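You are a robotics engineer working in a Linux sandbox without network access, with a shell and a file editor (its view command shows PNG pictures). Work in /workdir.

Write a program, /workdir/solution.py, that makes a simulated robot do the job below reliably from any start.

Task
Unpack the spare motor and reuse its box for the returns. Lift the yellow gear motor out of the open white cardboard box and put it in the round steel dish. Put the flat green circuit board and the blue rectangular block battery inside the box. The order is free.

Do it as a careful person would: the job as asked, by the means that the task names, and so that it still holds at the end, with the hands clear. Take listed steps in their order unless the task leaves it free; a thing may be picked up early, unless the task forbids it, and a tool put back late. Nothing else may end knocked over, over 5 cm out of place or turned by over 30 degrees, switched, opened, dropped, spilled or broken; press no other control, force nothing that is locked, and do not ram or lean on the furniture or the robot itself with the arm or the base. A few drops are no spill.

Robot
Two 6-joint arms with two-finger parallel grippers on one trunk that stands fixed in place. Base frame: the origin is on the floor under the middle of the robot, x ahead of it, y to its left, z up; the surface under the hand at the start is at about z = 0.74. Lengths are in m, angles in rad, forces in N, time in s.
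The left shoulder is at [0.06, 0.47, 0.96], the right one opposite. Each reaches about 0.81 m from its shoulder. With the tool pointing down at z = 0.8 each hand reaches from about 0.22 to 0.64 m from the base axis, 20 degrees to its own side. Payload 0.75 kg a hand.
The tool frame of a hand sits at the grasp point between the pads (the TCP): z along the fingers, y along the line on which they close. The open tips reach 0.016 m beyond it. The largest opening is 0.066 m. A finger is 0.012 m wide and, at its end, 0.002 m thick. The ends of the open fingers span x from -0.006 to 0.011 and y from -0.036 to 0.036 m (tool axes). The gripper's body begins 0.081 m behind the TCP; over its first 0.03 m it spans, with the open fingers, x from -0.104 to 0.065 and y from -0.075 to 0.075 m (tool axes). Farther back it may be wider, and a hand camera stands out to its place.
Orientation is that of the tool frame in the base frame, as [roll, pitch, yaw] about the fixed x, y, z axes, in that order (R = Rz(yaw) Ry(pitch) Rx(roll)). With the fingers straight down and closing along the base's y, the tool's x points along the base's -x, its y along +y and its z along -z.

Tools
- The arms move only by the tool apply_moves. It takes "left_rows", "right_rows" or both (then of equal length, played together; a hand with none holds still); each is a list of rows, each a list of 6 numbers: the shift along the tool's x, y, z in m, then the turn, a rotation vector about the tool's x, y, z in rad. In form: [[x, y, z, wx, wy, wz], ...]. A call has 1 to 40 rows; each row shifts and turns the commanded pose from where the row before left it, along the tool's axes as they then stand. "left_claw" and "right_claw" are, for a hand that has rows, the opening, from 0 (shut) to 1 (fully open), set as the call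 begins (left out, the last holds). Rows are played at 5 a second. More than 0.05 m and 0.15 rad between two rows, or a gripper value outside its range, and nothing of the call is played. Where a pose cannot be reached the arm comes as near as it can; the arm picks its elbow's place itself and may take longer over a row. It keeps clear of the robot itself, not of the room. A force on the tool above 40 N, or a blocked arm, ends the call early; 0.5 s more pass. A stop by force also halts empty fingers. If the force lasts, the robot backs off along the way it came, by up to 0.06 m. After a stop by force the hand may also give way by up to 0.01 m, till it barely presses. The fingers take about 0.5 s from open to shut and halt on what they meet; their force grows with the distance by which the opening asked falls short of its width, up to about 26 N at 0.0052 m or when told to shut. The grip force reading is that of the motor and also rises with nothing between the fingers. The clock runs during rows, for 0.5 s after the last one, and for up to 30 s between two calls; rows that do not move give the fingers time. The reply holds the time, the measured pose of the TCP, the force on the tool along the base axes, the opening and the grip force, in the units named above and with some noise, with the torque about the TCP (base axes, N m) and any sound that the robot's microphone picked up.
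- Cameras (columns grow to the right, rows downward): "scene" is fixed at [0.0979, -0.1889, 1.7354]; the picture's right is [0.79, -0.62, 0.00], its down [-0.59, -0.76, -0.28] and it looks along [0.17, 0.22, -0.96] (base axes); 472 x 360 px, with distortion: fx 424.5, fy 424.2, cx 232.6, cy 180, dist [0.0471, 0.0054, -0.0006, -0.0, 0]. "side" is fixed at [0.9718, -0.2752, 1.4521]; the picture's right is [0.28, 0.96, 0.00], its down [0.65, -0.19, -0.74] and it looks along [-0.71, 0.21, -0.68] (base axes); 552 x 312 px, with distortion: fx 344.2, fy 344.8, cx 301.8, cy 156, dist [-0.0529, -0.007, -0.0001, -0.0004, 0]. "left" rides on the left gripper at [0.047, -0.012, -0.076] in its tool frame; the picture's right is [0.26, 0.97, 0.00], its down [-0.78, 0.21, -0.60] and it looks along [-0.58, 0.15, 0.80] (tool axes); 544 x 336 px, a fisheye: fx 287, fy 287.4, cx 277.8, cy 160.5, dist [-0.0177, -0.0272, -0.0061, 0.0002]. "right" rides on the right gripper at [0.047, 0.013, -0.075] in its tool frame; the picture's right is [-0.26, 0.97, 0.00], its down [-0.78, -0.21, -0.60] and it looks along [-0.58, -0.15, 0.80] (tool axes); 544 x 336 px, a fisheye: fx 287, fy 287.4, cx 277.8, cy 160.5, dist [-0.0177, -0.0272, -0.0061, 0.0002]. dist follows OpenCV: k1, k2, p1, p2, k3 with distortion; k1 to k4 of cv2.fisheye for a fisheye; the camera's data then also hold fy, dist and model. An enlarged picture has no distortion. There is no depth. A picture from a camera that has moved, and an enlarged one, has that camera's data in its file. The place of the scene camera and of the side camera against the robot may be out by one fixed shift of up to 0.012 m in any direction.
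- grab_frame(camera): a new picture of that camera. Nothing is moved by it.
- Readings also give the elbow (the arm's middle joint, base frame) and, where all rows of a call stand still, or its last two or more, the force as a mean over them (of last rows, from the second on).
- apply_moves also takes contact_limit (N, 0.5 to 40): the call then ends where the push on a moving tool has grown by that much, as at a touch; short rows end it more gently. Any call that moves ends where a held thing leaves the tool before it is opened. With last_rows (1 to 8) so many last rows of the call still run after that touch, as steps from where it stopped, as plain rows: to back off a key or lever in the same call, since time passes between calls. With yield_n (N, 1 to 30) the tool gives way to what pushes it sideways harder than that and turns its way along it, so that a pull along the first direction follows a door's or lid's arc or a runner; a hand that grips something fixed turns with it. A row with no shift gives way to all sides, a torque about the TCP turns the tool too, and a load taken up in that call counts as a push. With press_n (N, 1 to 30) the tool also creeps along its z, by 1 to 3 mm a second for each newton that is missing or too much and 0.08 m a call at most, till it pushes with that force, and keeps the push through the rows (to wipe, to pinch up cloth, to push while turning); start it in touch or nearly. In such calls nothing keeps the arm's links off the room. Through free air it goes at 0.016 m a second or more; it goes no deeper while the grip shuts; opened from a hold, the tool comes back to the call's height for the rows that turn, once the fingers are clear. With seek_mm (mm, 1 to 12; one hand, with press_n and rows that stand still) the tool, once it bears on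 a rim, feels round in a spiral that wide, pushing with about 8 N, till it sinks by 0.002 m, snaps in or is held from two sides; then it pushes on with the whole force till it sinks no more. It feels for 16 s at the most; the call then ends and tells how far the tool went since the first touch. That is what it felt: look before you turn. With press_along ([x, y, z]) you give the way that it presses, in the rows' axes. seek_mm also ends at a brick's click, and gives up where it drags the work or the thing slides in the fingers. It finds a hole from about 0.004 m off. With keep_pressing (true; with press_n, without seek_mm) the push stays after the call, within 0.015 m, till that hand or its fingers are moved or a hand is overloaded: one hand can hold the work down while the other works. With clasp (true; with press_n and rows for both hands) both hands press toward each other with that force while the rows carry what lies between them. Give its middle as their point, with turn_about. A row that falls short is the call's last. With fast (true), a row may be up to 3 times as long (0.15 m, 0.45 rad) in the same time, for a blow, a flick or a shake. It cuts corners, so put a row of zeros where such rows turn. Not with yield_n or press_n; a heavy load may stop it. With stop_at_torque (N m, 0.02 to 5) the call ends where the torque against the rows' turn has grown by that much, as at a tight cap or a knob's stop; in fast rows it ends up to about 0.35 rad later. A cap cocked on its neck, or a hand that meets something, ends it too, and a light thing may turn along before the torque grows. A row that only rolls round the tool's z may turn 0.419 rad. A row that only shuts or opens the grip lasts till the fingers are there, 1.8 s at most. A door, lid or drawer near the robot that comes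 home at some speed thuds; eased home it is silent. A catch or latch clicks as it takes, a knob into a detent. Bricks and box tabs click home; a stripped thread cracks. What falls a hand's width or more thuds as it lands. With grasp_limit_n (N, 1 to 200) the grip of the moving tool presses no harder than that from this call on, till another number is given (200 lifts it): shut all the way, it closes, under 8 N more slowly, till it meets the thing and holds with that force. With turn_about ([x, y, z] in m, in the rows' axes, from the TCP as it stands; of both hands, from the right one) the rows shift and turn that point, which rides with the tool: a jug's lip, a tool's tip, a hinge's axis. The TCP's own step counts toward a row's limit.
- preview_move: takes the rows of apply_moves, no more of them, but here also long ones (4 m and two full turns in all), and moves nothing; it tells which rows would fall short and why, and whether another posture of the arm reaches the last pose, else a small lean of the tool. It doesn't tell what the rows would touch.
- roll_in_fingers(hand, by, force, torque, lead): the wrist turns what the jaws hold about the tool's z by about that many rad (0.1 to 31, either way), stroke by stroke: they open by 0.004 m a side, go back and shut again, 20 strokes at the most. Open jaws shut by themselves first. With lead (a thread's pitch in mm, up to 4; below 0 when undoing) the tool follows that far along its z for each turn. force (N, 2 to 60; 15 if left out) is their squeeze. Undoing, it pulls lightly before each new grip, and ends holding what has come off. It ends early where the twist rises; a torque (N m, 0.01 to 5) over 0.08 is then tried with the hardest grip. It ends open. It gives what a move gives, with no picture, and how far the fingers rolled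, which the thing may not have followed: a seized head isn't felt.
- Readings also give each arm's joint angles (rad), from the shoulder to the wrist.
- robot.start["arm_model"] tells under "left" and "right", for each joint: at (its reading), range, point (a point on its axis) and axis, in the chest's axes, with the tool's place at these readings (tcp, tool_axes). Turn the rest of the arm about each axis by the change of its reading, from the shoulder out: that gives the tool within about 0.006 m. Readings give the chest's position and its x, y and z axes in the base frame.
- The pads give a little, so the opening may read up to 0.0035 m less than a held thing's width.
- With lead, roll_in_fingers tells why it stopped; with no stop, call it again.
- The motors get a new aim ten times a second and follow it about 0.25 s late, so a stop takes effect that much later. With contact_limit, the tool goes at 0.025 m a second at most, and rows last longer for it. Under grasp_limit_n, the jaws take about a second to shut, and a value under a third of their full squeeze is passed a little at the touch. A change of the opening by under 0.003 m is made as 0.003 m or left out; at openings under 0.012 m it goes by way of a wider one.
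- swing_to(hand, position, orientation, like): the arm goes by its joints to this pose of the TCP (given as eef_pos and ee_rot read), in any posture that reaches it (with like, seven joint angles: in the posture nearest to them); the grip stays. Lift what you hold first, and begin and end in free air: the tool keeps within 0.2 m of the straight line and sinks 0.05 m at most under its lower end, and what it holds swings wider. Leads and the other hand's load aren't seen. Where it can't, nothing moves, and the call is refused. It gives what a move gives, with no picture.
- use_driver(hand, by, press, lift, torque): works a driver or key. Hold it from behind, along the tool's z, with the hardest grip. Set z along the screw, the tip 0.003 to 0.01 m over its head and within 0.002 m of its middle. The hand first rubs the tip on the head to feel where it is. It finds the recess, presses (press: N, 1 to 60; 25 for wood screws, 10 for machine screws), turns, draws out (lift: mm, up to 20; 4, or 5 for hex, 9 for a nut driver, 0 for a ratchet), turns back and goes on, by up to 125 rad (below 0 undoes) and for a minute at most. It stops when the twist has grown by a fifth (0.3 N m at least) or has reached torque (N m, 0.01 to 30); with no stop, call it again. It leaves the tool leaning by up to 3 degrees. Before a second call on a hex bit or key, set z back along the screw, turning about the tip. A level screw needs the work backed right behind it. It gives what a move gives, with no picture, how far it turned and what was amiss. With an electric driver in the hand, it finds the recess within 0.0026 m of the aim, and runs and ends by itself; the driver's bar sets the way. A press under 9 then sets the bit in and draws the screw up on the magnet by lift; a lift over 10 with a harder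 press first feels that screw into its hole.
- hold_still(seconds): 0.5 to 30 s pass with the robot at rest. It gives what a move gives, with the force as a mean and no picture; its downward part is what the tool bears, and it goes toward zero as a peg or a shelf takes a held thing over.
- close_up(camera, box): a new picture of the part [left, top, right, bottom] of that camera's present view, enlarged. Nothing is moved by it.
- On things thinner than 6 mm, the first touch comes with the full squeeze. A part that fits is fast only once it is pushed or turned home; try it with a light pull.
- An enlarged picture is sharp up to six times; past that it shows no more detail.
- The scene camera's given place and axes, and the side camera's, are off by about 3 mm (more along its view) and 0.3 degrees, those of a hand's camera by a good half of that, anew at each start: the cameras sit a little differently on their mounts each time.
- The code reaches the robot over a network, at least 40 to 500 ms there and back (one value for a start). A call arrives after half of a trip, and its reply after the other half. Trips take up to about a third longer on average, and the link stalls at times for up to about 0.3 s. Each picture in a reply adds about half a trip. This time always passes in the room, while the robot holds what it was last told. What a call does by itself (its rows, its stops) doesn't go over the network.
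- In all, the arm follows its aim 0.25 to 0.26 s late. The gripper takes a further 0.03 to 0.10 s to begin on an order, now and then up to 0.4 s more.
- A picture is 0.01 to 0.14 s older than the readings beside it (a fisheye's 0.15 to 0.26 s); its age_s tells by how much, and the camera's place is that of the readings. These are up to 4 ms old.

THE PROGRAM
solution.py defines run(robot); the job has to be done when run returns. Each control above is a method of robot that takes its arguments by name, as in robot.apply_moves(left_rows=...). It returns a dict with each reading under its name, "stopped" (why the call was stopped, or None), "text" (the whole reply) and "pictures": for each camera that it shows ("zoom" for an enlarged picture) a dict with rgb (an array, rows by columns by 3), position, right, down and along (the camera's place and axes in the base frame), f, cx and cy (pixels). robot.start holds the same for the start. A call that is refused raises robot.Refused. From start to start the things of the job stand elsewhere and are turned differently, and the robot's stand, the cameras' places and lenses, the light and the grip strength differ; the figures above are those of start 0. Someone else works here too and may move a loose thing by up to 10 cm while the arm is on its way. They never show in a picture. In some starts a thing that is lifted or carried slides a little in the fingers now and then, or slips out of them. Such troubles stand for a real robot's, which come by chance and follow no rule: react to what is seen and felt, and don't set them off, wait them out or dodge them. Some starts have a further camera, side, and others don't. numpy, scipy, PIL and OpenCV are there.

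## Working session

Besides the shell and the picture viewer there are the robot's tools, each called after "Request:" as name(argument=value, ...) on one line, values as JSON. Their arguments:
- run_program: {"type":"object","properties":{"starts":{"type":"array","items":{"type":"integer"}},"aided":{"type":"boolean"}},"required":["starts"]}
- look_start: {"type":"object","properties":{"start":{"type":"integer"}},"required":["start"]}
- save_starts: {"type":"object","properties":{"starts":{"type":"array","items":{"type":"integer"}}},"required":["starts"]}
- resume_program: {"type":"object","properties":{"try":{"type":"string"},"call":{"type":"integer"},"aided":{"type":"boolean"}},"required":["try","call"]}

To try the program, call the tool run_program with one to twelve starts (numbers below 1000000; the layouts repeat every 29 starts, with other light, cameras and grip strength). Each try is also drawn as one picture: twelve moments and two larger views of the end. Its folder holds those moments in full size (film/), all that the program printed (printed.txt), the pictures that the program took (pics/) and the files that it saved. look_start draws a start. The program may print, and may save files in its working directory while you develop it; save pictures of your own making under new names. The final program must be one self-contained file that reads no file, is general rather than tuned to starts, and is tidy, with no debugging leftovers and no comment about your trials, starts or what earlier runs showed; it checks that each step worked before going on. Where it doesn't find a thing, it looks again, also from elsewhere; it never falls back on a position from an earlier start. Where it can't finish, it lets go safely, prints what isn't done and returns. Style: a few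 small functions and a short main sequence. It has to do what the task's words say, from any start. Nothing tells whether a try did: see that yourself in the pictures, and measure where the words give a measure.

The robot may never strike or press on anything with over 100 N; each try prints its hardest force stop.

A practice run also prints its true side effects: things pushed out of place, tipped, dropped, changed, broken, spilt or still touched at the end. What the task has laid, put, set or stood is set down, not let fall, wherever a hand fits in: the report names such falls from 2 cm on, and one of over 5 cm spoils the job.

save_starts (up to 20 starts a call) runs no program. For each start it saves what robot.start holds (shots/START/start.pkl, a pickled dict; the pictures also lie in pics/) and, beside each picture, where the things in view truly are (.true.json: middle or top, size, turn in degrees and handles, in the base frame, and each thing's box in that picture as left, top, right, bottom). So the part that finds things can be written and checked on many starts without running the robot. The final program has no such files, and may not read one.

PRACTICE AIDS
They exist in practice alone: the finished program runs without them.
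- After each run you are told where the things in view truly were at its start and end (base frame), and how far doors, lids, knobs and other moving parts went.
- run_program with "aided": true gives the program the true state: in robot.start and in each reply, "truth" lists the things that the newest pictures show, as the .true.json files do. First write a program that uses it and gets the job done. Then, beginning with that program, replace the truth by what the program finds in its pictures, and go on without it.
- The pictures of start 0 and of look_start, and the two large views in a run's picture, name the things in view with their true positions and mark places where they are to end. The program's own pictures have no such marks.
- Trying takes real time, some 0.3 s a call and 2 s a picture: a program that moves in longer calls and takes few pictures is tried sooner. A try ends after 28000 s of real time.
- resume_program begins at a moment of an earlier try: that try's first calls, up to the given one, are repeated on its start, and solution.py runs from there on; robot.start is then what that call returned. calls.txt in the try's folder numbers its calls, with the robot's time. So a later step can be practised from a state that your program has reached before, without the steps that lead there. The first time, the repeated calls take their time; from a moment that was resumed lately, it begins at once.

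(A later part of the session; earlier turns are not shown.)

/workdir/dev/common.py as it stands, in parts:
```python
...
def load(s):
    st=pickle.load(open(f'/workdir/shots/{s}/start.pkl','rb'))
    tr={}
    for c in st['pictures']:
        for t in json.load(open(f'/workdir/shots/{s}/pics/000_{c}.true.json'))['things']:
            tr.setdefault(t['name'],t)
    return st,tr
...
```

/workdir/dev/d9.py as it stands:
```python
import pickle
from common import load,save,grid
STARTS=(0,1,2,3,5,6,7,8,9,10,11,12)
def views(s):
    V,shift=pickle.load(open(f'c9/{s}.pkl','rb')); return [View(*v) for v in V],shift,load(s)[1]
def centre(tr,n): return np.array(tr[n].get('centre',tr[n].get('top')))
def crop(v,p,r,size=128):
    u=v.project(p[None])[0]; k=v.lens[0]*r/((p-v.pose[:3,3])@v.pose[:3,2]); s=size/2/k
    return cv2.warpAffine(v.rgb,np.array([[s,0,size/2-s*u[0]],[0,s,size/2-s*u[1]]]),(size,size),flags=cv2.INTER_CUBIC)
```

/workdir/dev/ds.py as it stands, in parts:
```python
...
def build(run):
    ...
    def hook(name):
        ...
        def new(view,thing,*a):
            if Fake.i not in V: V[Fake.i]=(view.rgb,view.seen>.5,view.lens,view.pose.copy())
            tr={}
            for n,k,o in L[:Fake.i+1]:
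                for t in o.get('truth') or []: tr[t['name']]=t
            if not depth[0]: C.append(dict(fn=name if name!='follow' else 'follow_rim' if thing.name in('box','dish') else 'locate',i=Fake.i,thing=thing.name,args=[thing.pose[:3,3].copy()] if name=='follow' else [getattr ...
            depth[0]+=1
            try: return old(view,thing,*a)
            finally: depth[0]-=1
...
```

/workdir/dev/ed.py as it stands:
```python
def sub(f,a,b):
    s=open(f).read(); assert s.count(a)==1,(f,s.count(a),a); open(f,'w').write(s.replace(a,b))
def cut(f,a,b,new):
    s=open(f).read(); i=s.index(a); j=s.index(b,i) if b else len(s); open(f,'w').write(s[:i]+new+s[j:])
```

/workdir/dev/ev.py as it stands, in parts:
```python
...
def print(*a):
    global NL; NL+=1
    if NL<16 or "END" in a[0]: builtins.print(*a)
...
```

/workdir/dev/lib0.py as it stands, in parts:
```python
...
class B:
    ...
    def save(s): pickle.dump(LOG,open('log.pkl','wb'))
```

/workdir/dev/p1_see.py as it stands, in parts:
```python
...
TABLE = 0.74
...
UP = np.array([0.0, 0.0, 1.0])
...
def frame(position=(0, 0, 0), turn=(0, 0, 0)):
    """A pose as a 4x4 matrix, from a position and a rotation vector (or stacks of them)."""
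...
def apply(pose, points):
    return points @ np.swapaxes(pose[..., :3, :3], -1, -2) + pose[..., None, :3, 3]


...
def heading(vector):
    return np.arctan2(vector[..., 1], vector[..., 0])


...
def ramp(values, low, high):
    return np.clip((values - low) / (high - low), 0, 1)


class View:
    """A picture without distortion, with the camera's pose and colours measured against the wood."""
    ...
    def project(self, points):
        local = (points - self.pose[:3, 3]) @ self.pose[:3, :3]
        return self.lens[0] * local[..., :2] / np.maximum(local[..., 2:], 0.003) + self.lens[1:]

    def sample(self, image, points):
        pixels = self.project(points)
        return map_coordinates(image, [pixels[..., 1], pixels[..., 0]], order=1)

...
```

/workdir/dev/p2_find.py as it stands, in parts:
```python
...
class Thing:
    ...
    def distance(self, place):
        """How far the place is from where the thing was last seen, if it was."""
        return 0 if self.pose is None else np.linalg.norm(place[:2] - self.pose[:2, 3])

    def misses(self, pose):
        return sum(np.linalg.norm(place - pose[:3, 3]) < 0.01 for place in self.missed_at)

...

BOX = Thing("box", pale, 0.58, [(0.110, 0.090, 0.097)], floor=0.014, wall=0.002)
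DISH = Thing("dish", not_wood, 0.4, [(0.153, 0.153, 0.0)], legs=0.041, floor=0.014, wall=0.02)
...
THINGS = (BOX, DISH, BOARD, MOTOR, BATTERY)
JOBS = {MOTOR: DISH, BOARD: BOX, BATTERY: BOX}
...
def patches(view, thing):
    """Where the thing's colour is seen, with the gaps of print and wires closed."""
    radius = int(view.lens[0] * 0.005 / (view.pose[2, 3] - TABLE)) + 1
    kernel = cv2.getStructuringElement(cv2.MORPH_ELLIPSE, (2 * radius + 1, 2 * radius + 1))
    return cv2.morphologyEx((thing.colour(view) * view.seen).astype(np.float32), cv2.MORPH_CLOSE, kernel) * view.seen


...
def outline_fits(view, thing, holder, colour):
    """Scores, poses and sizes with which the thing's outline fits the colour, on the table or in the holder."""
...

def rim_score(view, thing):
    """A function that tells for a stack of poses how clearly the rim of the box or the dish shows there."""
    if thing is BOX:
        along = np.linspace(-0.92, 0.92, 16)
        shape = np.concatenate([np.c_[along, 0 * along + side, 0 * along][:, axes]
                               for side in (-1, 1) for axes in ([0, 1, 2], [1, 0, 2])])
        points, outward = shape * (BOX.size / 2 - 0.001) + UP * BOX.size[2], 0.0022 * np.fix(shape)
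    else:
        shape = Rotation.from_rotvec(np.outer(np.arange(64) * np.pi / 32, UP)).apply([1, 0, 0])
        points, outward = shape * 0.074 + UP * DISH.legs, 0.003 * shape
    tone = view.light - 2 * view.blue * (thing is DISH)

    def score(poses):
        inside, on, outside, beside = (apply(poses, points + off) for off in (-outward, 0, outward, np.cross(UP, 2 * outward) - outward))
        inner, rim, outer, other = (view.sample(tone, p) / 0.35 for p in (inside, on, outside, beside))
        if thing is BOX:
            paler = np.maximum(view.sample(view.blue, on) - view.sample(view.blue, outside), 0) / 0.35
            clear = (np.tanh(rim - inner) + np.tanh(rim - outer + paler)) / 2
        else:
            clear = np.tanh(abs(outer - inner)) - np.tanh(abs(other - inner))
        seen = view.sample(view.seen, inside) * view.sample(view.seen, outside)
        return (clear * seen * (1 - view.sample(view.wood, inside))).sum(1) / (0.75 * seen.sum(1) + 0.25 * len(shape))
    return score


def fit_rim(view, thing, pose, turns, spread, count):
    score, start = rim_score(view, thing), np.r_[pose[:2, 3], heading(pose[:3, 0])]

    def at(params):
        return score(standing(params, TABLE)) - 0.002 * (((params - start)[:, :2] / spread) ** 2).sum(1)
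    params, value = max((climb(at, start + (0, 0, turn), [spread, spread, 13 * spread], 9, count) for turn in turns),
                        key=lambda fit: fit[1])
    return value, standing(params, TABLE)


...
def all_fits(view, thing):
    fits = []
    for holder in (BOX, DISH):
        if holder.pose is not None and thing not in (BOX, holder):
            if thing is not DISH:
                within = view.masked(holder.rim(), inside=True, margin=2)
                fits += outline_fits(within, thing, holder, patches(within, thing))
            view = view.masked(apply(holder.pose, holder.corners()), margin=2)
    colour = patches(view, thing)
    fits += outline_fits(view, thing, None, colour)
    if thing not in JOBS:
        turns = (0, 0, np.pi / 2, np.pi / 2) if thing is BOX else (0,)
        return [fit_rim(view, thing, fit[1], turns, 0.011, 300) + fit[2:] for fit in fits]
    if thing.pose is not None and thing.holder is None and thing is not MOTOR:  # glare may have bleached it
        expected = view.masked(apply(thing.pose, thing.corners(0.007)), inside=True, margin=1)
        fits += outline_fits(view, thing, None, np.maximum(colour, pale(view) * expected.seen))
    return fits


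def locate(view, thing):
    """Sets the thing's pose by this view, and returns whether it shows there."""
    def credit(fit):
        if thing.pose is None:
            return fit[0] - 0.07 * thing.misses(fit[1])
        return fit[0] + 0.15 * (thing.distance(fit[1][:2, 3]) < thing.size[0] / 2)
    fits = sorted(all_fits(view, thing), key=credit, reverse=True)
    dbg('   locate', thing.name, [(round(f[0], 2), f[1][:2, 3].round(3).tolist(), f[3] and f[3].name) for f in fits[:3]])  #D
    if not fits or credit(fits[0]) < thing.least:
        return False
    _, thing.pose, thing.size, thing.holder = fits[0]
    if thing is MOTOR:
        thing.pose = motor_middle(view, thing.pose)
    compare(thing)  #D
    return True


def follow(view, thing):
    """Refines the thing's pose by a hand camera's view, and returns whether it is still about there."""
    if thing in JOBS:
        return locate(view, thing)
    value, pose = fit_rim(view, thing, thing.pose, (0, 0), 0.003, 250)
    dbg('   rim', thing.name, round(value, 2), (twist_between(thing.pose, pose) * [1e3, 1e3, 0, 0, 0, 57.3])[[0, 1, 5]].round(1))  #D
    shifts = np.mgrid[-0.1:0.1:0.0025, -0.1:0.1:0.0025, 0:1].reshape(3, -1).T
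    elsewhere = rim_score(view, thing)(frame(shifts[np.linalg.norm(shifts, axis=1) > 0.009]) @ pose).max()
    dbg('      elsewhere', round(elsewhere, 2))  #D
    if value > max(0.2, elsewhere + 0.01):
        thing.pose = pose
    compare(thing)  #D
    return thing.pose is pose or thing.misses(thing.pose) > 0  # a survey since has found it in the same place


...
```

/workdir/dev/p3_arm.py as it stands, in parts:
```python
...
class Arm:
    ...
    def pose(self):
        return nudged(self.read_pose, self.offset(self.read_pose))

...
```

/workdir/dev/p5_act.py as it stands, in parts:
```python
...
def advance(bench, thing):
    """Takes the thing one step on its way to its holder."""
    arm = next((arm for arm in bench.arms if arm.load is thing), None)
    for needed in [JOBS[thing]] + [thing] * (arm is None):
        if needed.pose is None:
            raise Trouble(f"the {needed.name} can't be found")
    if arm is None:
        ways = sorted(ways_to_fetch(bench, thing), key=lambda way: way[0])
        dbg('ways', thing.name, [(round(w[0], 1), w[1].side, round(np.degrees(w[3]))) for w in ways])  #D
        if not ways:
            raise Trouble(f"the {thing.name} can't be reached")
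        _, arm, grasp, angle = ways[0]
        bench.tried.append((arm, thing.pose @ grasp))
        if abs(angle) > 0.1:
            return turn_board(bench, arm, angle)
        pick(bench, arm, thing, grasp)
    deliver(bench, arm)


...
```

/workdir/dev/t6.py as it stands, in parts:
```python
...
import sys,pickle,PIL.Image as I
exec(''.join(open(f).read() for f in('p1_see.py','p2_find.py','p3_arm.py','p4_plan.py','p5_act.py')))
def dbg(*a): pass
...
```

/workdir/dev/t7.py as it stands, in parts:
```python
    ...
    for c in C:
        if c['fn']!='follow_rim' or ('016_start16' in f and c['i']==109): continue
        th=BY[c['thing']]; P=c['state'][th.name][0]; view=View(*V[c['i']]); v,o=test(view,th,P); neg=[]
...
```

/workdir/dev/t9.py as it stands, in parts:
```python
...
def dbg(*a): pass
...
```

View /workdir/runs/023_start84/film.png

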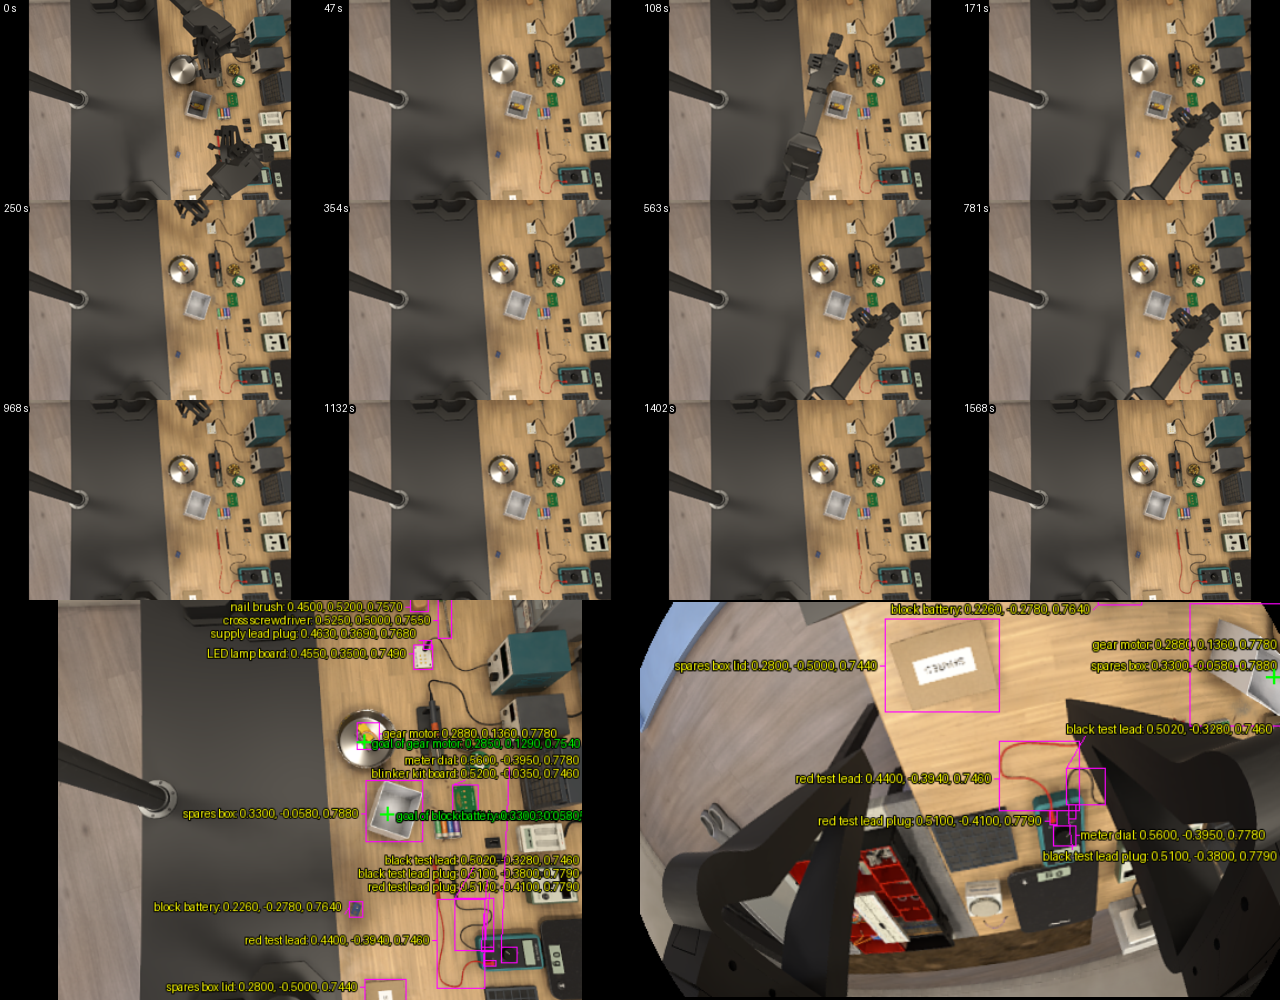

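```bash
cd /workdir/dev && cat t9.py show.py; sed -i "s/args=\[thing.pose\[:3,3\].copy()\] if name=='follow' else \[getattr(x,'name',x) for x in a\]/args=[None if thing.pose is None else thing.pose[:3,3].copy()] if name in('follow','locate') else [getattr(x,'name',x) for x in a]/" ds.py; grep -c "name in('follow','locate')" ds.py; (ls ../runs | grep -E '^02[23]_' | xargs -P 2 -n 1 python3 ds.py) 2>&1 | tr '\n' ';'; du -sh ds ../runs; df -h /workdir | tail -1
```

```text
"""compact regression: t9.py <thing> [prefixes]; prints the weak cases and percentiles"""
import sys,pickle,glob,os
exec(open('p1_see.py').read()+open('p2_find.py').read()+open('d9.py').read())
def dbg(*a): pass
def compare(t): pass
if 'PATCH' in os.environ: exec(open(os.environ['PATCH']).read())
BY={t.name:t for t in THINGS}; what=sys.argv[1]; G=[]; Bd=[]; E=[]; out=[]
for f in sorted(g for p in (sys.argv[2:] or ['']) for g in glob.glob('ds/%s*.pkl'%p)):
    V,C=pickle.load(open(f,'rb')); sh=None; seen=set(); n=0
    for c in C:
        if sh is None and c['state']['box'][0] is not None: sh=c['state']['box'][0][:2,3]-c['truth']['box']['centre'][:2]
    if np.linalg.norm(sh)>.015: sh=np.zeros(2)
    for c in C:
        v=V[c['i']]; scene=v[0].shape[1]!=680; t=c['truth'][c['thing']]
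        if t is None or c['fn']!='locate' or what not in c['thing']: continue
        key=(tuple((v[3][:3,3]/.02).round()),tuple(np.round(t['centre'],2)))
        if key in seen or n>7 or t['centre'][2]>.8: continue
        seen.add(key); n+=1; th=BY[c['thing']]
        for x in THINGS: x.pose,x.size=c['state'][x.name]
        th.holder=BOX if th.pose is not None and th.pose[2,3]>.75 else None
        if not c['args']: th.pose=None
        F=sorted(all_fits(View(*v),th),key=lambda f:-f[0]); ce=np.array(t['centre'][:2])+sh; far=.02+.008*(th is MOTOR)
        good=[x for x in F if np.linalg.norm(x[1][:2,3]-ce)<far]; bad=max([x[0] for x in F if np.linalg.norm(x[1][:2,3]-ce)>=far+.02]+[0]); Bd.append(bad)
        need=scene or (c['args'] and np.linalg.norm(c['args'][0][:2]-ce)<.03); g=good[0][0] if good else 0; e=a=0
        if good:
            p=good[0][1]; yaw=np.radians(t['yaw']+90*(th is MOTOR))
            if th is MOTOR: ce=ce+.01*np.array([np.cos(yaw),np.sin(yaw)])*np.sign((p[:2,3]-ce)@[np.cos(yaw),np.sin(yaw)])
            e=np.linalg.norm(p[:2,3]-ce)*1e3; a=0 if th is DISH else abs(np.degrees(wrap(heading(p[:3,0])-yaw,np.pi)))
        if need: G.append(g); E.append((e,a))
        if need and g<th.least+.04 or bad>th.least-.05 or g>th.least and (e>7 or a>9): out.append('%s:%d%s %.2f/%.2f(%.0f,%.0f)'%(f[3:-4].replace('_start','s'),c['i'],'S'*scene,g,bad,e,a))
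print(' | '.join(out)); print(what,len(G),'true p5,25,50',np.percentile(G,[5,25,50]).round(2),'false p50,90,max',np.percentile(Bd,[50,90,100]).round(2),'err p50,90',np.percentile(E,[50,90],axis=0).round(1).tolist())
"""show.py thing run:i ... -> h.png : crop and colour mask around the truth"""
import sys,pickle,os,PIL.Image as I
exec(open('p1_see.py').read()+open('p2_find.py').read())
if 'PATCH' in os.environ: exec(open(os.environ['PATCH']).read())
th=next(t for t in THINGS if sys.argv[1] in t.name); cols=[]
for a in sys.argv[2:]:
    r,i,*at=a.split(':'); V,C=pickle.load(open('ds/%s.pkl'%r.replace('s','_start'),'rb')); c=next(c for c in C if c['i']==int(i)); v=View(*V[int(i)])
    p=np.array(eval(at[0]) if at else c['truth'][th.name]['centre']); u,w=v.project(p); h=int(v.lens[0]*(.06+.04*(th is BOX))/np.linalg.norm(p-v.pose[:3,3]))
    def crop(im): return cv2.warpAffine(im,np.array([[110/h,0,110-u*110/h],[0,110/h,110-w*110/h]]),(220,220))
    cols.append(np.vstack([crop(v.rgb),np.repeat(crop((th.colour(v)*v.seen*255).astype(np.uint8))[...,None],3,2)]))
I.fromarray(np.hstack(cols)).save('h.png')
1
Still running in the background as job /tmp/bash_jobs.1000/589f06325bb4 (pid 6823).
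```

```bash
cd /workdir/dev && tail -c 900 /tmp/bash_jobs.1000/589f06325bb4/stdout; python3 - <<'E'
import pickle,numpy as np,cv2,PIL.Image as I
exec(open('p1_see.py').read()+open('p2_find.py').read())
V,C=pickle.load(open('ds/023_start84.pkl','rb'))
ids=sorted(V); print(ids[:20])
ims=[]
for i in (ids[0],24,26,48):
    v=View(*V[i]); p=np.array([0.342,-0.056,0.837]); u,w=v.project(p); h=int(v.lens[0]*.085/np.linalg.norm(p-v.pose[:3,3])); h=min(h,330)
    im=cv2.warpAffine(v.rgb,np.array([[190/h,0,190-u*190/h],[0,190/h,190-w*190/h]]),(380,380),flags=cv2.INTER_CUBIC); ims.append(im)
I.fromarray(np.hstack(ims)).save('h.png')
E
```

```text
again: the box can't be found.;Looking again: the box can't be found.;Looking again: the box can't be found.;Looking again: the box can't be found.;Looking again: the box can't be found.;Looking again: the box can't be found.;Looking again: the box can't be found.;Looking again: the box can't be found.;Looking again: the box can't be found.;Looking again: the box can't be found.;Looking again: the box can't be found.;Looking again: the box can't be found.;Looking again: the box can't be found.;Looking again: the box can't be found.;Looking again: the box can't be found.;Looking again: the box can't be found.;Looking again: the box can't be found.;Looking again: the box can't be found.;Looking again: the box can't be found.;Not done: the circuit board isn't in the box.;Not done: the battery isn't in the box.;023_start84 242 315;3.1G	ds
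3.5G	../runs
/dev/vda        252G  8.4G   73G  11% /
[8, 24, 26, 33, 35, 37, 39, 41, 44, 46, 48, 50, 54, 61, 63, 65, 67, 69, 72, 74]
```

View /workdir/dev/h.png

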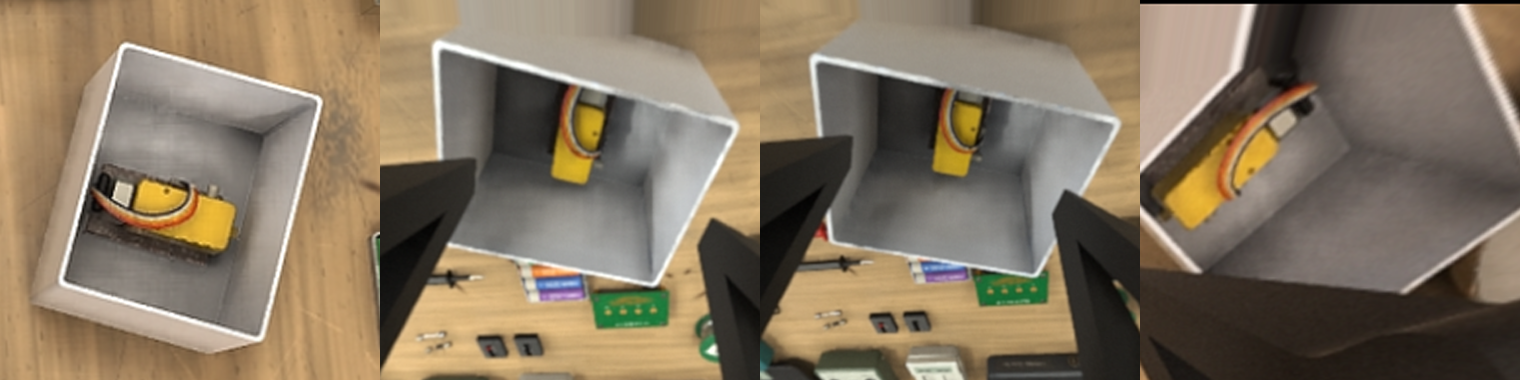

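```bash
cd /workdir/dev && cat > mkrim.py <<'E'
"""compact set of holder views -> rim.pkl"""
import pickle,glob,numpy as np
exec(open('p1_see.py').read())
out=[]
for f in sorted(glob.glob('ds/*.pkl')):
    V,C=pickle.load(open(f,'rb')); sh=None; seen=set(); n={}
    for c in C:
        if sh is None and c['state']['dish'][0] is not None and c['truth']['dish']: sh=c['state']['dish'][0][:2,3]-c['truth']['dish']['centre'][:2]
    for c in C:
        v=V[c['i']]; scene=v[0].shape[1]!=680; t=c['truth'][c['thing']]
        if c['thing'] not in('box','dish') or t is None or t['centre'][2]>.8 or not(scene or c['fn']=='follow_rim'): continue
        key=(c['thing'],tuple((v[3][:3,3]/.02).round()),tuple(np.round(t['centre'],2))); k=(c['thing'],scene)
        if key in seen or n.get(k,0)>=(2 if scene else 5): continue
        seen.add(key); n[k]=n.get(k,0)+1
        pose=frame(np.r_[t['centre'][:2]+sh,TABLE],UP*np.radians(t['yaw']))
        if scene:
            w=View(*v); u=w.project(pose[:3,3]+UP*.05).astype(int); a=np.maximum(u-300,0); b=u+300; s=np.s_[a[1]:b[1],a[0]:b[0]]
            v=(v[0][s].copy(),v[1][s].copy(),v[2]-np.r_[0,a],v[3])
        out.append(dict(name=f[3:-4].replace('_start','s')+':%d'%c['i'],thing=c['thing'],scene=scene,v=v,pose=pose))
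pickle.dump(out,open('rim.pkl','wb')); print(len(out))
E
python3 mkrim.py
cat > t12.py <<'E'
"""rim score variants: t12.py box|dish variant..."""
import sys,pickle
exec(open('p1_see.py').read()+open('p2_find.py').read()); exec(open('rimvar.py').read())
th=BOX if sys.argv[1]=='box' else DISH; D=[d for d in pickle.load(open('rim.pkl','rb')) if d['thing']==th.name]
shifts=np.mgrid[-0.1:0.1:0.0025,-0.1:0.1:0.0025,0:1].reshape(3,-1).T; shifts=frame(shifts[np.linalg.norm(shifts,axis=1)>0.009])
R={a:[] for a in sys.argv[2:]}
for d in D:
    v=View(*d['v'])
    for a in R:
        rim_score=variant(a); val,p=fit_rim(v,th,d['pose'],(0,0),0.003,150); el=rim_score(v,th)(shifts@p).max()
        if th is BOX: el=max(el,rim_score(v,th)(shifts[::2]@p@frame(turn=UP*np.pi/2)).max()*d['scene'])
        R[a].append((d['scene'],val,el,np.linalg.norm(p[:2,3]-d['pose'][:2,3])*1e3))
for a,r in R.items():
    r=np.array(r)
    for s in(1,0):
        q=r[r[:,0]==s]; m=q[:,1]-q[:,2]; N=[d['name'] for d in D if d['scene']==s]
        print(a,'scene' if s else 'hand ',len(q),'val',np.percentile(q[:,1],[0,5,50]).round(2),'else',np.percentile(q[:,2],[50,95,100]).round(2),'margin',np.percentile(m,[0,2,5,20,50]).round(2),'err',np.percentile(q[:,3],[50,95,100]).round(1),[N[i] for i in np.argsort(m)[:3]])
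E
cat > rimvar.py <<'E'
base=rim_score
def variant(a):
    if a=='base': return base
    kind,k,off=a.split(','); k=float(k); off=float(off)
    def rs(view,thing):
        along = np.linspace(-0.92, 0.92, 16)
        shape = np.concatenate([np.c_[along, 0 * along + side, 0 * along][:, axes] for side in (-1, 1) for axes in ([0, 1, 2], [1, 0, 2])])
        points, outward = shape * (BOX.size / 2 - 0.001) + UP * BOX.size[2], off * np.fix(shape)
        def score(poses):
            inside,on,outside=(apply(poses,points+o) for o in(-outward,0,outward))
            inner,rim,outer=(view.sample(view.light,p) for p in(inside,on,outside))
            paler=np.maximum(view.sample(view.blue,on)-view.sample(view.blue,outside),0)
            A,B=np.tanh((rim-inner)/k),np.tanh((rim-outer+paler)/k)
            clear={'mean':(A+B)/2,'min':np.minimum(A,B),'min0':np.maximum(np.minimum(A,B),0),'mix':np.maximum((A+B)/4+np.minimum(A,B)/2,-.2),'in':np.maximum(A,0)*(.5+.5*B)}[kind]
            seen=view.sample(view.seen,inside)*view.sample(view.seen,outside)
            return (clear*seen*(1-view.sample(view.wood,inside))).sum(1)/(0.75*seen.sum(1)+0.25*len(shape))
        return score
    return rs
E
(python3 t12.py box base mean,.15,.0022 min,.15,.0022 > o1.txt & python3 t12.py box min0,.15,.0022 mix,.15,.0022 min0,.25,.0028 > o2.txt; wait); cat o1.txt o2.txt
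```

```text
421
base scene 67 val [0.6  0.72 0.86] else [0.4  0.45 0.46] margin [0.21 0.31 0.32 0.41 0.45] err [3.5 6.7 8. ] ['023s84:8', '022s12:12', '023s84:128']
base hand  233 val [0.27 0.36 0.62] else [0.38 0.49 0.57] margin [-0.04  0.02  0.07  0.16  0.24] err [3.4 6.7 8.2] ['023s84:26', '020s9:98', '016s13:115']
mean,.15,.0022 scene 67 val [0.44 0.92 0.98] else [0.46 0.51 0.53] margin [-0.01  0.4   0.44  0.48  0.51] err [3.4 6.5 7. ] ['022s12:12', '023s84:8', '023s73:12']
mean,.15,.0022 hand  233 val [0.33 0.42 0.77] else [0.46 0.58 0.63] margin [-0.13  0.02  0.05  0.2   0.3 ] err [3.4 6.7 8.3] ['023s70:186', '023s84:26', '020s9:98']
min,.15,.0022 scene 67 val [0.41 0.85 0.97] else [0.4  0.43 0.46] margin [0.06 0.12 0.47 0.53 0.57] err [3.3 6.3 8. ] ['023s84:128', '022s4:8', '023s84:8']
min,.15,.0022 hand  233 val [-0.01  0.3   0.71] else [0.4  0.54 0.66] margin [-0.2  -0.1  -0.03  0.16  0.32] err [3.4 6.6 8.3] ['023s84:26', '022s12:204', '023s84:24']
min0,.15,.0022 scene 67 val [0.77 0.87 0.97] else [0.44 0.47 0.5 ] margin [0.34 0.41 0.43 0.5  0.52] err [3.4 6.6 8. ] ['023s84:8', '023s84:128', '022s12:12']
min0,.15,.0022 hand  233 val [0.33 0.42 0.72] else [0.42 0.56 0.62] margin [-0.    0.02  0.1   0.2   0.3 ] err [3.3 6.7 8.3] ['020s9:98', '020s9:89', '016s13:115']
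mix,.15,.0022 scene 67 val [0.41 0.89 0.98] else [0.43 0.47 0.48] margin [0.   0.42 0.48 0.52 0.54] err [3.4 6.5 7.1] ['022s12:12', '023s84:8', '023s84:128']
mix,.15,.0022 hand  233 val [0.31 0.38 0.75] else [0.43 0.56 0.63] margin [-0.17 -0.    0.05  0.2   0.31] err [3.3 6.7 8.3] ['023s70:186', '020s3:107', '010s0:171']
min0,.25,.0028 scene 67 val [0.68 0.77 0.9 ] else [0.42 0.45 0.47] margin [0.29 0.34 0.35 0.45 0.49] err [3.5 6.6 7.9] ['023s84:8', '022s12:12', '013s12:12']
min0,.25,.0028 hand  233 val [0.32 0.39 0.67] else [0.4  0.53 0.63] margin [-0.04  0.02  0.06  0.19  0.28] err [3.4 6.7 8.3] ['023s70:232', '020s9:98', '016s13:115']
```

```bash
cd /workdir/dev && python3 - <<'E'
import pickle,glob
S=set()
for f in sorted(glob.glob('../runs/02[23]*/log.pkl'))[::3]:
    L=pickle.load(open(f,'rb'))
    for t in L[0][2]['truth']:
        if t['name'] in('spares box','steel parts dish'): S.add((t['name'],tuple(t['size'])))
print(S)
E
cat > rimvar.py <<'E'
base=rim_score
def variant(a):
    if a=='base': return base
    kind,k,off,tol=a.split(','); k=float(k); off=float(off)/1e3; tol=float(tol)/1e3
    def rs(view,thing):
        along = np.linspace(-0.92, 0.92, 16)
        shape = np.concatenate([np.c_[along, 0 * along + side, 0 * along][:, axes] for side in (-1, 1) for axes in ([0, 1, 2], [1, 0, 2])])
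        points, outward = shape * (BOX.size / 2 - 0.001) + UP * BOX.size[2], np.fix(shape)
        def score(poses):
            inside,on1,on2,outside=(apply(poses,points+o*outward) for o in(-off,-tol,tol,off))
            inner,r1,r2,outer=(view.sample(view.light,p) for p in(inside,on1,on2,outside)); rim=np.maximum(r1,r2)
            paler=np.maximum(view.sample(view.blue,on1)-view.sample(view.blue,outside),0)
            A,B=np.tanh((rim-inner)/k),np.tanh((rim-outer+paler)/k)
            clear={'mean':(A+B)/2,'min':np.minimum(A,B),'min0':np.maximum(np.minimum(A,B),0),'mix':np.maximum((A+B)/4+np.minimum(A,B)/2,-.2),'in':np.maximum(A,0)*(.5+.5*B)}[kind]
            seen=view.sample(view.seen,inside)*view.sample(view.seen,outside)
            return (clear*seen*(1-view.sample(view.wood,inside))).sum(1)/(0.75*seen.sum(1)+0.25*len(shape))
        return score
    return rs
E
(python3 t12.py box min0,.15,2.8,.7 min0,.2,3.2,.8 > o1.txt & python3 t12.py box min0,.1,2.5,.6 min,.15,3,.8 > o2.txt; wait); cat o1.txt o2.txt
```

```text
{('steel parts dish', (0.15, 0.146, 0.042)), ('spares box', (0.11, 0.09, 0.097))}
min0,.15,2.8,.7 scene 67 val [0.91 0.94 0.98] else [0.46 0.51 0.6 ] margin [0.37 0.48 0.48 0.49 0.51] err [3.4 7.1 8.4] ['021s25:134', '022s12:12', '021s24:114']
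min0,.15,2.8,.7 hand  233 val [0.33 0.53 0.79] else [0.47 0.59 0.64] margin [-0.    0.03  0.12  0.24  0.31] err [3.7 6.8 8.9] ['020s9:98', '020s9:89', '016s13:115']
min0,.2,3.2,.8 scene 67 val [0.86 0.9  0.96] else [0.45 0.49 0.58] margin [0.38 0.44 0.45 0.48 0.49] err [3.7 7.  8.5] ['021s25:134', '016s14:12', '022s12:12']
min0,.2,3.2,.8 hand  233 val [0.32 0.51 0.76] else [0.46 0.59 0.63] margin [-0.    0.02  0.12  0.23  0.3 ] err [3.5 6.9 9. ] ['020s9:98', '016s13:115', '020s9:89']
min0,.1,2.5,.6 scene 67 val [0.97 0.97 0.99] else [0.47 0.53 0.58] margin [0.4  0.45 0.47 0.5  0.52] err [3.2 7.  8.2] ['021s25:134', '022s24:13', '021s24:13']
min0,.1,2.5,.6 hand  233 val [0.33 0.54 0.82] else [0.49 0.6  0.65] margin [-0.    0.04  0.13  0.23  0.32] err [3.4 6.8 8.8] ['020s9:89', '020s9:98', '016s13:115']
min,.15,3,.8 scene 67 val [0.92 0.95 0.98] else [0.44 0.47 0.54] margin [0.44 0.5  0.51 0.52 0.54] err [3.6 7.  8.5] ['021s25:134', '023s86:203', '022s12:12']
min,.15,3,.8 hand  233 val [0.33 0.5  0.79] else [0.46 0.58 0.64] margin [-0.    0.02  0.12  0.24  0.33] err [3.7 6.8 9.1] ['020s9:98', '020s9:89', '016s13:115']
```

```bash
cd /workdir/dev && python3 - <<'E'
from ed import *
cut('p2_find.py','def rim_score','def fit_rim','''def rim_score(view, thing):
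    """A function that tells for a stack of poses how clearly the rim of the box or the dish shows there."""
    if thing is BOX:
        along = np.linspace(-0.92, 0.92, 16)
        shape = np.concatenate([np.c_[along, 0 * along + side, 0 * along][:, axes]
                               for side in (-1, 1) for axes in ([0, 1, 2], [1, 0, 2])])
        points, outward = shape * (BOX.size / 2 - 0.001) + UP * BOX.size[2], 0.0028 * np.fix(shape)
    else:
        shape = Rotation.from_rotvec(np.outer(np.arange(64) * np.pi / 32, UP)).apply([1, 0, 0])
        points, outward = shape * 0.074 + UP * DISH.legs, 0.003 * shape
    tone = view.light - 2 * view.blue * (thing is DISH)

    def score(poses):
        def at(image, offset):
            return view.sample(image, apply(poses, points + offset))
        inner, outer = at(tone, -outward), at(tone, outward)
        if thing is BOX:  # a thin bright line
            line = np.maximum(at(tone, -outward / 4), at(tone, outward / 4))
            paler = np.maximum(at(view.blue, -outward / 4) - at(view.blue, outward), 0)
            clear = np.tanh((line - np.maximum(inner, outer - paler)) / 0.12)
        else:             # more of a step across it than along it
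            beside = at(tone, np.cross(UP, 2 * outward) - outward)
            clear = np.tanh(abs(outer - inner) / 0.35) - np.tanh(abs(beside - inner) / 0.35)
        seen = at(view.seen, -outward) * at(view.seen, outward)
        return (clear * seen * (1 - at(view.wood, -outward))).sum(1) / (0.75 * seen.sum(1) + 0.25 * len(shape))
    return score


''')
sub('p2_find.py','pale, 0.58','pale, 0.68')
sub('p2_find.py','if value > max(0.2, elsewhere + 0.01):','if value > max(0.25, elsewhere - 0.03):')
cut('p2_find.py','    def credit(fit):','    _, thing.pose, thing.size','''    fits = all_fits(view, thing)
    dbg('   locate', thing.name, [(round(f[0], 2), f[1][:2, 3].round(3).tolist(), f[3] and f[3].name) for f in sorted(fits, key=lambda f: -f[0])[:3]])  #D
    if thing.pose is not None:
        fits = [(value + 0.15 * (thing.distance(pose[:2, 3]) < thing.size[0] / 2), pose, *rest) for value, pose, *rest in fits]
    fits = [fit for fit in fits if fit[0] >= thing.least]
    if not fits:
        return False
''')
sub('p2_find.py','thing.holder = fits[0]','thing.holder = max(fits, key=lambda fit: fit[0] - 0.07 * thing.misses(fit[1]))')
sub('p5_act.py','for needed in [JOBS[thing]] + [thing] * (arm is None):','for needed in [BOX, DISH] + [thing] * (arm is None):')
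E
(python3 t12.py box base > o1.txt; python3 t12.py dish base >> o1.txt ) & python3 t9.py box 02 > o2.txt; wait; cat o1.txt o2.txt | cut -c1-1500
```

```text
base scene 67 val [0.43 0.96 0.99] else [0.44 0.47 0.56] margin [0.01 0.46 0.52 0.53 0.55] err [3.4 6.9 7.1] ['022s12:12', '021s25:134', '021s18:8']
base hand  233 val [0.33 0.51 0.81] else [0.46 0.59 0.65] margin [-0.    0.03  0.11  0.23  0.34] err [3.6 6.9 8.9] ['020s9:98', '020s9:89', '016s13:115']
base scene 56 val [0.48 0.52 0.64] else [0.34 0.4  0.44] margin [0.18 0.19 0.2  0.24 0.31] err [0.  2.  4.5] ['020s10:9', '020s9:8', '011s9:8']
base hand  65 val [0.23 0.26 0.48] else [0.35 0.44 0.45] margin [0.01 0.01 0.02 0.06 0.09] err [2.3 5.4 6.8] ['022s21:46', '022s19:47', '022s21:56']Traceback (most recent call last):
  File "/workdir/dev/t9.py", line 24, in <module>
    need=scene or (c['args'] and np.linalg.norm(c['args'][0][:2]-ce)<.03); g=good[0][0] if good else 0; e=a=0
                                                ~~~~~~~~~~~~^^^^
TypeError: 'NoneType' object is not subscriptable
```

```bash
cd /workdir/dev && sed -i 's/max(0.25, elsewhere - 0.03)/max(0.2, elsewhere - 0.03)/' p2_find.py && sed -i "s/        if not c\['args'\]: th.pose=None/        if c['args'] and c['args'][0] is None: c['args']=[]\n        if not c['args']: th.pose=None/" t9.py && (python3 t9.py box 02 > o1.txt & python3 t9.py dish 02 > o2.txt; wait); cat o1.txt o2.txt | cut -c1-1500
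```

```text
021s19:10S 0.98/0.83(1,0) | 021s24:114S 0.47/0.54(16,89) | 022s19:10S 0.98/0.83(1,0)
box 51 true p5,25,50 [0.97 0.99 0.99] false p50,90,max [0.34 0.55 0.83] err p50,90 [[0.8, 0.2], [1.0, 0.6]]
023s71:8S 0.73/0.36(4,0)
dish 42 true p5,25,50 [0.51 0.6  0.63] false p50,90,max [0.27 0.33 0.36] err p50,90 [[3.3, 0.0], [4.8, 0.0]]
```

```bash
cd /workdir/dev && python3 - <<'E'
import pickle,numpy as np,cv2,PIL.Image as I,time
exec(open('p1_see.py').read()+open('p2_find.py').read())
ims=[]
for r,i in(('021_start19',10),('021_start24',114),('022_start12',12)):
    V,C=pickle.load(open('ds/%s.pkl'%r,'rb')); v=View(*V[i]); c=next(c for c in C if c['i']==i and c['thing']=='box')
    for t in THINGS: t.pose=None
    t=time.time(); O=outline_fits(v,BOX,None,patches(v,BOX)); t1=time.time(); F=all_fits(v,BOX); print(r,c['truth']['box']['centre'],c['truth']['box']['yaw'],t1-t,time.time()-t1)
    print('  out',[(round(f[0],2),f[1][:2,3].round(3).tolist(),round(np.degrees(heading(f[1][:3,0])))) for f in O]); print('  rim',[(round(f[0],2),f[1][:2,3].round(3).tolist(),round(np.degrees(heading(f[1][:3,0])))) for f in F])
    for f in sorted(F,key=lambda f:-f[0])[:2 if i==10 else 1]:
        BOX.pose=f[1]; im=v.rgb.copy(); 
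        for q in v.project(BOX.rim()): cv2.circle(im,tuple(q.astype(int)),2,(255,0,0),-1)
        u,w=v.project(f[1][:3,3]+UP*.07); h=110
        ims.append(cv2.warpAffine(im,np.array([[170/h,0,170-u*170/h],[0,170/h,170-w*170/h]]),(340,340),flags=cv2.INTER_CUBIC))
I.fromarray(np.hstack(ims)).save('h.png')
E
```

```text
021_start19 [0.278, -0.047, 0.788] 104.0 0.34974217414855957 1.9846820831298828
  out [(np.float64(0.27), [0.266, 0.639], 37), (np.float64(0.86), [0.277, -0.04], 104), (np.float64(0.52), [0.307, 0.146], 23), (np.float64(0.48), [0.674, -0.187], 1), (np.float64(0.5), [0.538, -0.468], 84), (np.float64(0.24), [0.586, -0.333], 1)]
  rim [(np.float64(0.11), [0.252, 0.667], 119), (np.float64(0.98), [0.275, -0.041], 104), (np.float64(0.09), [0.309, 0.157], 9), (np.float64(0.14), [0.666, -0.18], 0), (np.float64(0.83), [0.527, -0.454], 90), (np.float64(0.45), [0.546, -0.34], 1)]
021_start24 [0.278, -0.107, 0.788] -170.0 0.3665659427642822 2.0531835556030273
  out [(np.float64(0.54), [0.367, 0.126], -32), (np.float64(0.77), [0.709, 0.181], 82), (np.float64(0.48), [0.261, -0.113], 95), (np.float64(0.41), [0.605, -0.478], 8), (np.float64(0.32), [0.333, 0.471], 5), (np.float64(0.61), [0.735, 0.038], -4)]
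  rim [(np.float64(0.14), [0.363, 0.125], -29), (np.float64(0.54), [0.726, 0.192], -179), (np.float64(1.0), [0.275, -0.114], -170), (np.float64(0.33), [0.617, -0.471], 0), (np.float64(0.22), [0.339, 0.52], -103), (np.float64(0.52), [0.739, 0.04], 0)]
022_start12 [0.414, -0.082, 0.788] 107.0 0.3956263065338135 2.1692798137664795
  out [(np.float64(0.82), [0.419, -0.074], 109), (np.float64(0.42), [0.572, 0.139], 74), (np.float64(0.56), [0.554, -0.472], 129), (np.float64(0.49), [0.758, -0.312], 55), (np.float64(0.44), [0.374, -0.48], 130), (np.float64(0.44), [0.374, -0.48], 130)]
  rim [(np.float64(0.97), [0.417, -0.076], 107), (np.float64(0.13), [0.569, 0.142], 141), (np.float64(0.24), [0.528, -0.459], 135), (np.float64(0.26), [0.746, -0.343], 137), (np.float64(0.31), [0.403, -0.479], 45), (np.float64(0.34), [0.392, -0.483], 136)]
```

View /workdir/dev/h.png

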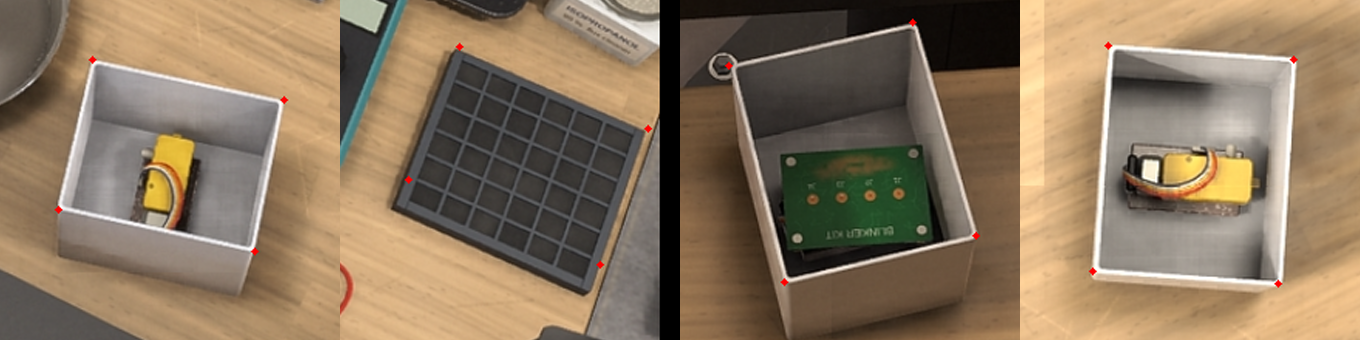

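```bash
cd /workdir/dev && python3 - <<'E'
from ed import *
sub('p2_find.py','clear = np.tanh((line - np.maximum(inner, outer - paler)) / 0.12)','clear = np.tanh((line - np.maximum(inner, outer - paler)) / 0.12) * ramp(line, -0.7, -0.2)')
sub('p2_find.py','turns = (0, 0, np.pi / 2, np.pi / 2) if thing is BOX else (0,)','turns = np.arange(8 if thing is BOX else 2) * np.pi / 2')
E
(python3 t9.py box 02 > o1.txt & python3 t12.py box base > o2.txt; wait); cat o1.txt o2.txt | cut -c1-1500; for s in 70 71 74 86 72 73 81; do echo == $s; grep -B5 TROUBLE ../runs/023_start$s/dbg.txt | grep -v -E '^ +[0-9]+ (left|right) to.*xx' | cut -c1-180; done
```

```text
box 51 true p5,25,50 [0.98 0.99 0.99] false p50,90,max [0.32 0.49 0.57] err p50,90 [[0.8, 0.2], [1.0, 0.4]]
base scene 67 val [0.43 0.96 0.99] else [0.45 0.47 0.52] margin [0.   0.48 0.52 0.53 0.54] err [3.4 6.9 7.1] ['022s12:12', '021s25:134', '021s25:12']
base hand  233 val [0.33 0.51 0.81] else [0.47 0.59 0.64] margin [-0.    0.03  0.13  0.24  0.34] err [3.5 6.9 8.9] ['020s9:98', '020s9:89', '016s13:115']
== 70
      err motor [ -5.1 -12.4] -1 true [0.294, -0.049, 0.752] 136.0 0
  grasp 0.4 [-0.0009  0.0003  0.022 ]
      71 left to [ 0.301 -0.048  0.808] miss [-0.5 -1.9  6.3 -0.6 -0.2 -0.2] [4.1, -5.7, 5.0] 0.0659 0.558
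   look 72 left True [ 0.2 -0.1 -0.4 -0.  -0.  -0. ]
   locate motor []
TROUBLE 72 the motor doesn't show where it was
--
      171 right to [ 0.422 -0.189  0.914] miss [ 3.8  1.1  6.4 -0.5 -1.3  0.1] [15.8, 12.4, 0.2] 0.0488 0.491
   look 172 right True [-0.3  0.2  1.   0.   0.1 -0. ]
   rim box 0.24 [ 5.  -2.   2.2]
      elsewhere 0.41
      err box [-7.7  5. ] -3 true [0.422, -0.093, 0.788] 110.0 0
TROUBLE 172 the box doesn't show where it was
== 71
      63 left to [0.266 0.049 0.807] miss [-0.7 -5.2  4.2 -0.1 -0.5 -0.2] [0.8, -3.3, 6.2] 0.066 0.465
   look 64 left True [-0.4 -0.3  0.1  0.  -0.1 -0.1]
   locate motor [((0.71), [0.321, 0.08], None)]
      err motor [-8.1 -7.8] 0 true [0.333, 0.102, 0.752] -15.0 0
  grasp 0.1 [-0.0021  0.      0.0211]
TROUBLE 64 the motor lies otherwise than it did
--
      78 left to [0.33  0.099 0.765] miss [ 0.8 -1.   0.6 -0.2 -0.2 -0.1] [4.2, -4.3, 4.8] 0.043 0.455
      79 left to [0.33  0.099 0.761] miss [-0.5  0.   0.2  0.  -0.2  0. ] [3.3, -2.4, 5.3] 0.043 0.455
  gripped motor 0.0215
      82 left to [0.329 0.099 0.786] miss [ 0.3  0.2 -0.3 -0.2 -0.2 -0.1] [5.6, -8.4, -8.6] 0.0226 0.455
  call 83 stopped in row 1 (left hand): the held thing left the tool; the commanded pose is now the measured one ['stopped in row 1 (left hand): the held thing left the tool; the c
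TROUBLE 83 the motor slipped out of the fingers
== 74
      133 right to [ 0.29  -0.153  0.78 ] miss [ 1.1  3.8  2.5  0.6 -0.3 -0.1] [1.1, 1.1, 5.8] 0.0661 0.404
      134 right to [ 0.29  -0.153  0.769] miss [-0.7  1.4  0.6  0.1 -0.   0.3] [2.1, 4.5, 6.1] 0.0661 0.403
      135 right to [ 0.29  -0.154  0.758] miss [-0.8 -0.3  0.4 -0.1  0.2  0.1] [1.7, 2.0, 6.4] 0.0661 0.402
      136 right to [ 0.29  -0.154  0.754] miss [-0.6 -0.4  3.2 -0.1  0.1 -0. ] [-3.3, -0.8, 13.2] 0.0653 0.402
  call 137 stopped in row 1 (right hand): the force on the tool passed its limit at 40 N (the readings are from after the stop); the commanded pose is now the measured one ['stops 
TROUBLE 137 stopped in row 1 (right hand): the force on the tool passed its limit at 40 N (the readings are from after the stop); the commanded pose is now the measured one
== 86
      188 left to [0.256 0.121 0.849] miss [ 3.6 -4.5  4.7 -0.7 -0.4  0.3] [6.1, -10.0, -6.1] 0.0264 0.347
      189 left to [0.25 0.13 0.88] miss [ 1.6 -0.2  1.5 -0.2 -0.3 -0. ] [7.2, -11.7, -4.6] 0.0264 0.345
      190 left to [0.223 0.167 0.905] miss [-0.2 -0.6  2.  -0.1 -0.  -0.4] [7.1, -12.1, -4.4] 0.066 0.312
   look 191 left True [-0.3  0.   0.  -0.1  0.  -0.1]
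   inside battery 0.15
TROUBLE 191 the battery doesn't show in the box
== 72
      166 left to [0.282 0.017 0.904] miss [-0.5  3.4  9.7 -1.  -0.3 -0.2] [-9.2, 19.2, -3.4] 0.0661 0.531
   look 167 left True [-0.8 -0.5  1.  -0.1  0.1  0. ]
   locate circuit board [((0.89), [0.299, 0.018], None), ((0.83), [0.299, 0.018], None)]
      err circuit board [-2.1 -5.8] 0 true [0.301, 0.024, 0.746] -81.0 0
  grasp 3.2 [0.004  0.0008 0.0168]
TROUBLE 167 the circuit board lies otherwise than it did
== 73
      72 left to [0.525 0.025 0.796] miss [-2.6 -3.3  0.1 -0.1  0.1  0.1] [-13.4, 14.4, 5.1] 0.0659 0.529
   look 73 left True [ 0.2 -1.3  0.3  0.2  0.   0. ]
   locate circuit board [((0.58), [0.537, 0.04], None), ((0.58), [0.537, 0.04], None)]
      err circuit board [-0.5 -4. ] 0 true [0.537, 0.044, 0.746] 152.0 0
  grasp 1.1 [-0.0041 -0.0001  0.0163]
TROUBLE 73 the circuit board lies otherwise than it did
== 81
      err circuit board [-3.8 -6.2] 0 true [0.631, -0.277, 0.746] 57.0 0
      74 right to [ 0.602 -0.303  0.796] miss [ 1.2  0.3 -0.3 -0.2 -0.2  0.2] [-16.3, -4.5, 5.3] 0.066 0.506
   look 75 right True [ 0.1 -0.2 -0.2  0.1 -0.1  0.1]
   locate circuit board [((0.59), [0.583, -0.258], None), ((0.56), [0.578, -0.264], None)]
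      err circuit board [7.8 9.8] 1 true [0.575, -0.268, 0.746] 53.0 0
TROUBLE 75 the circuit board lies otherwise than it did
```

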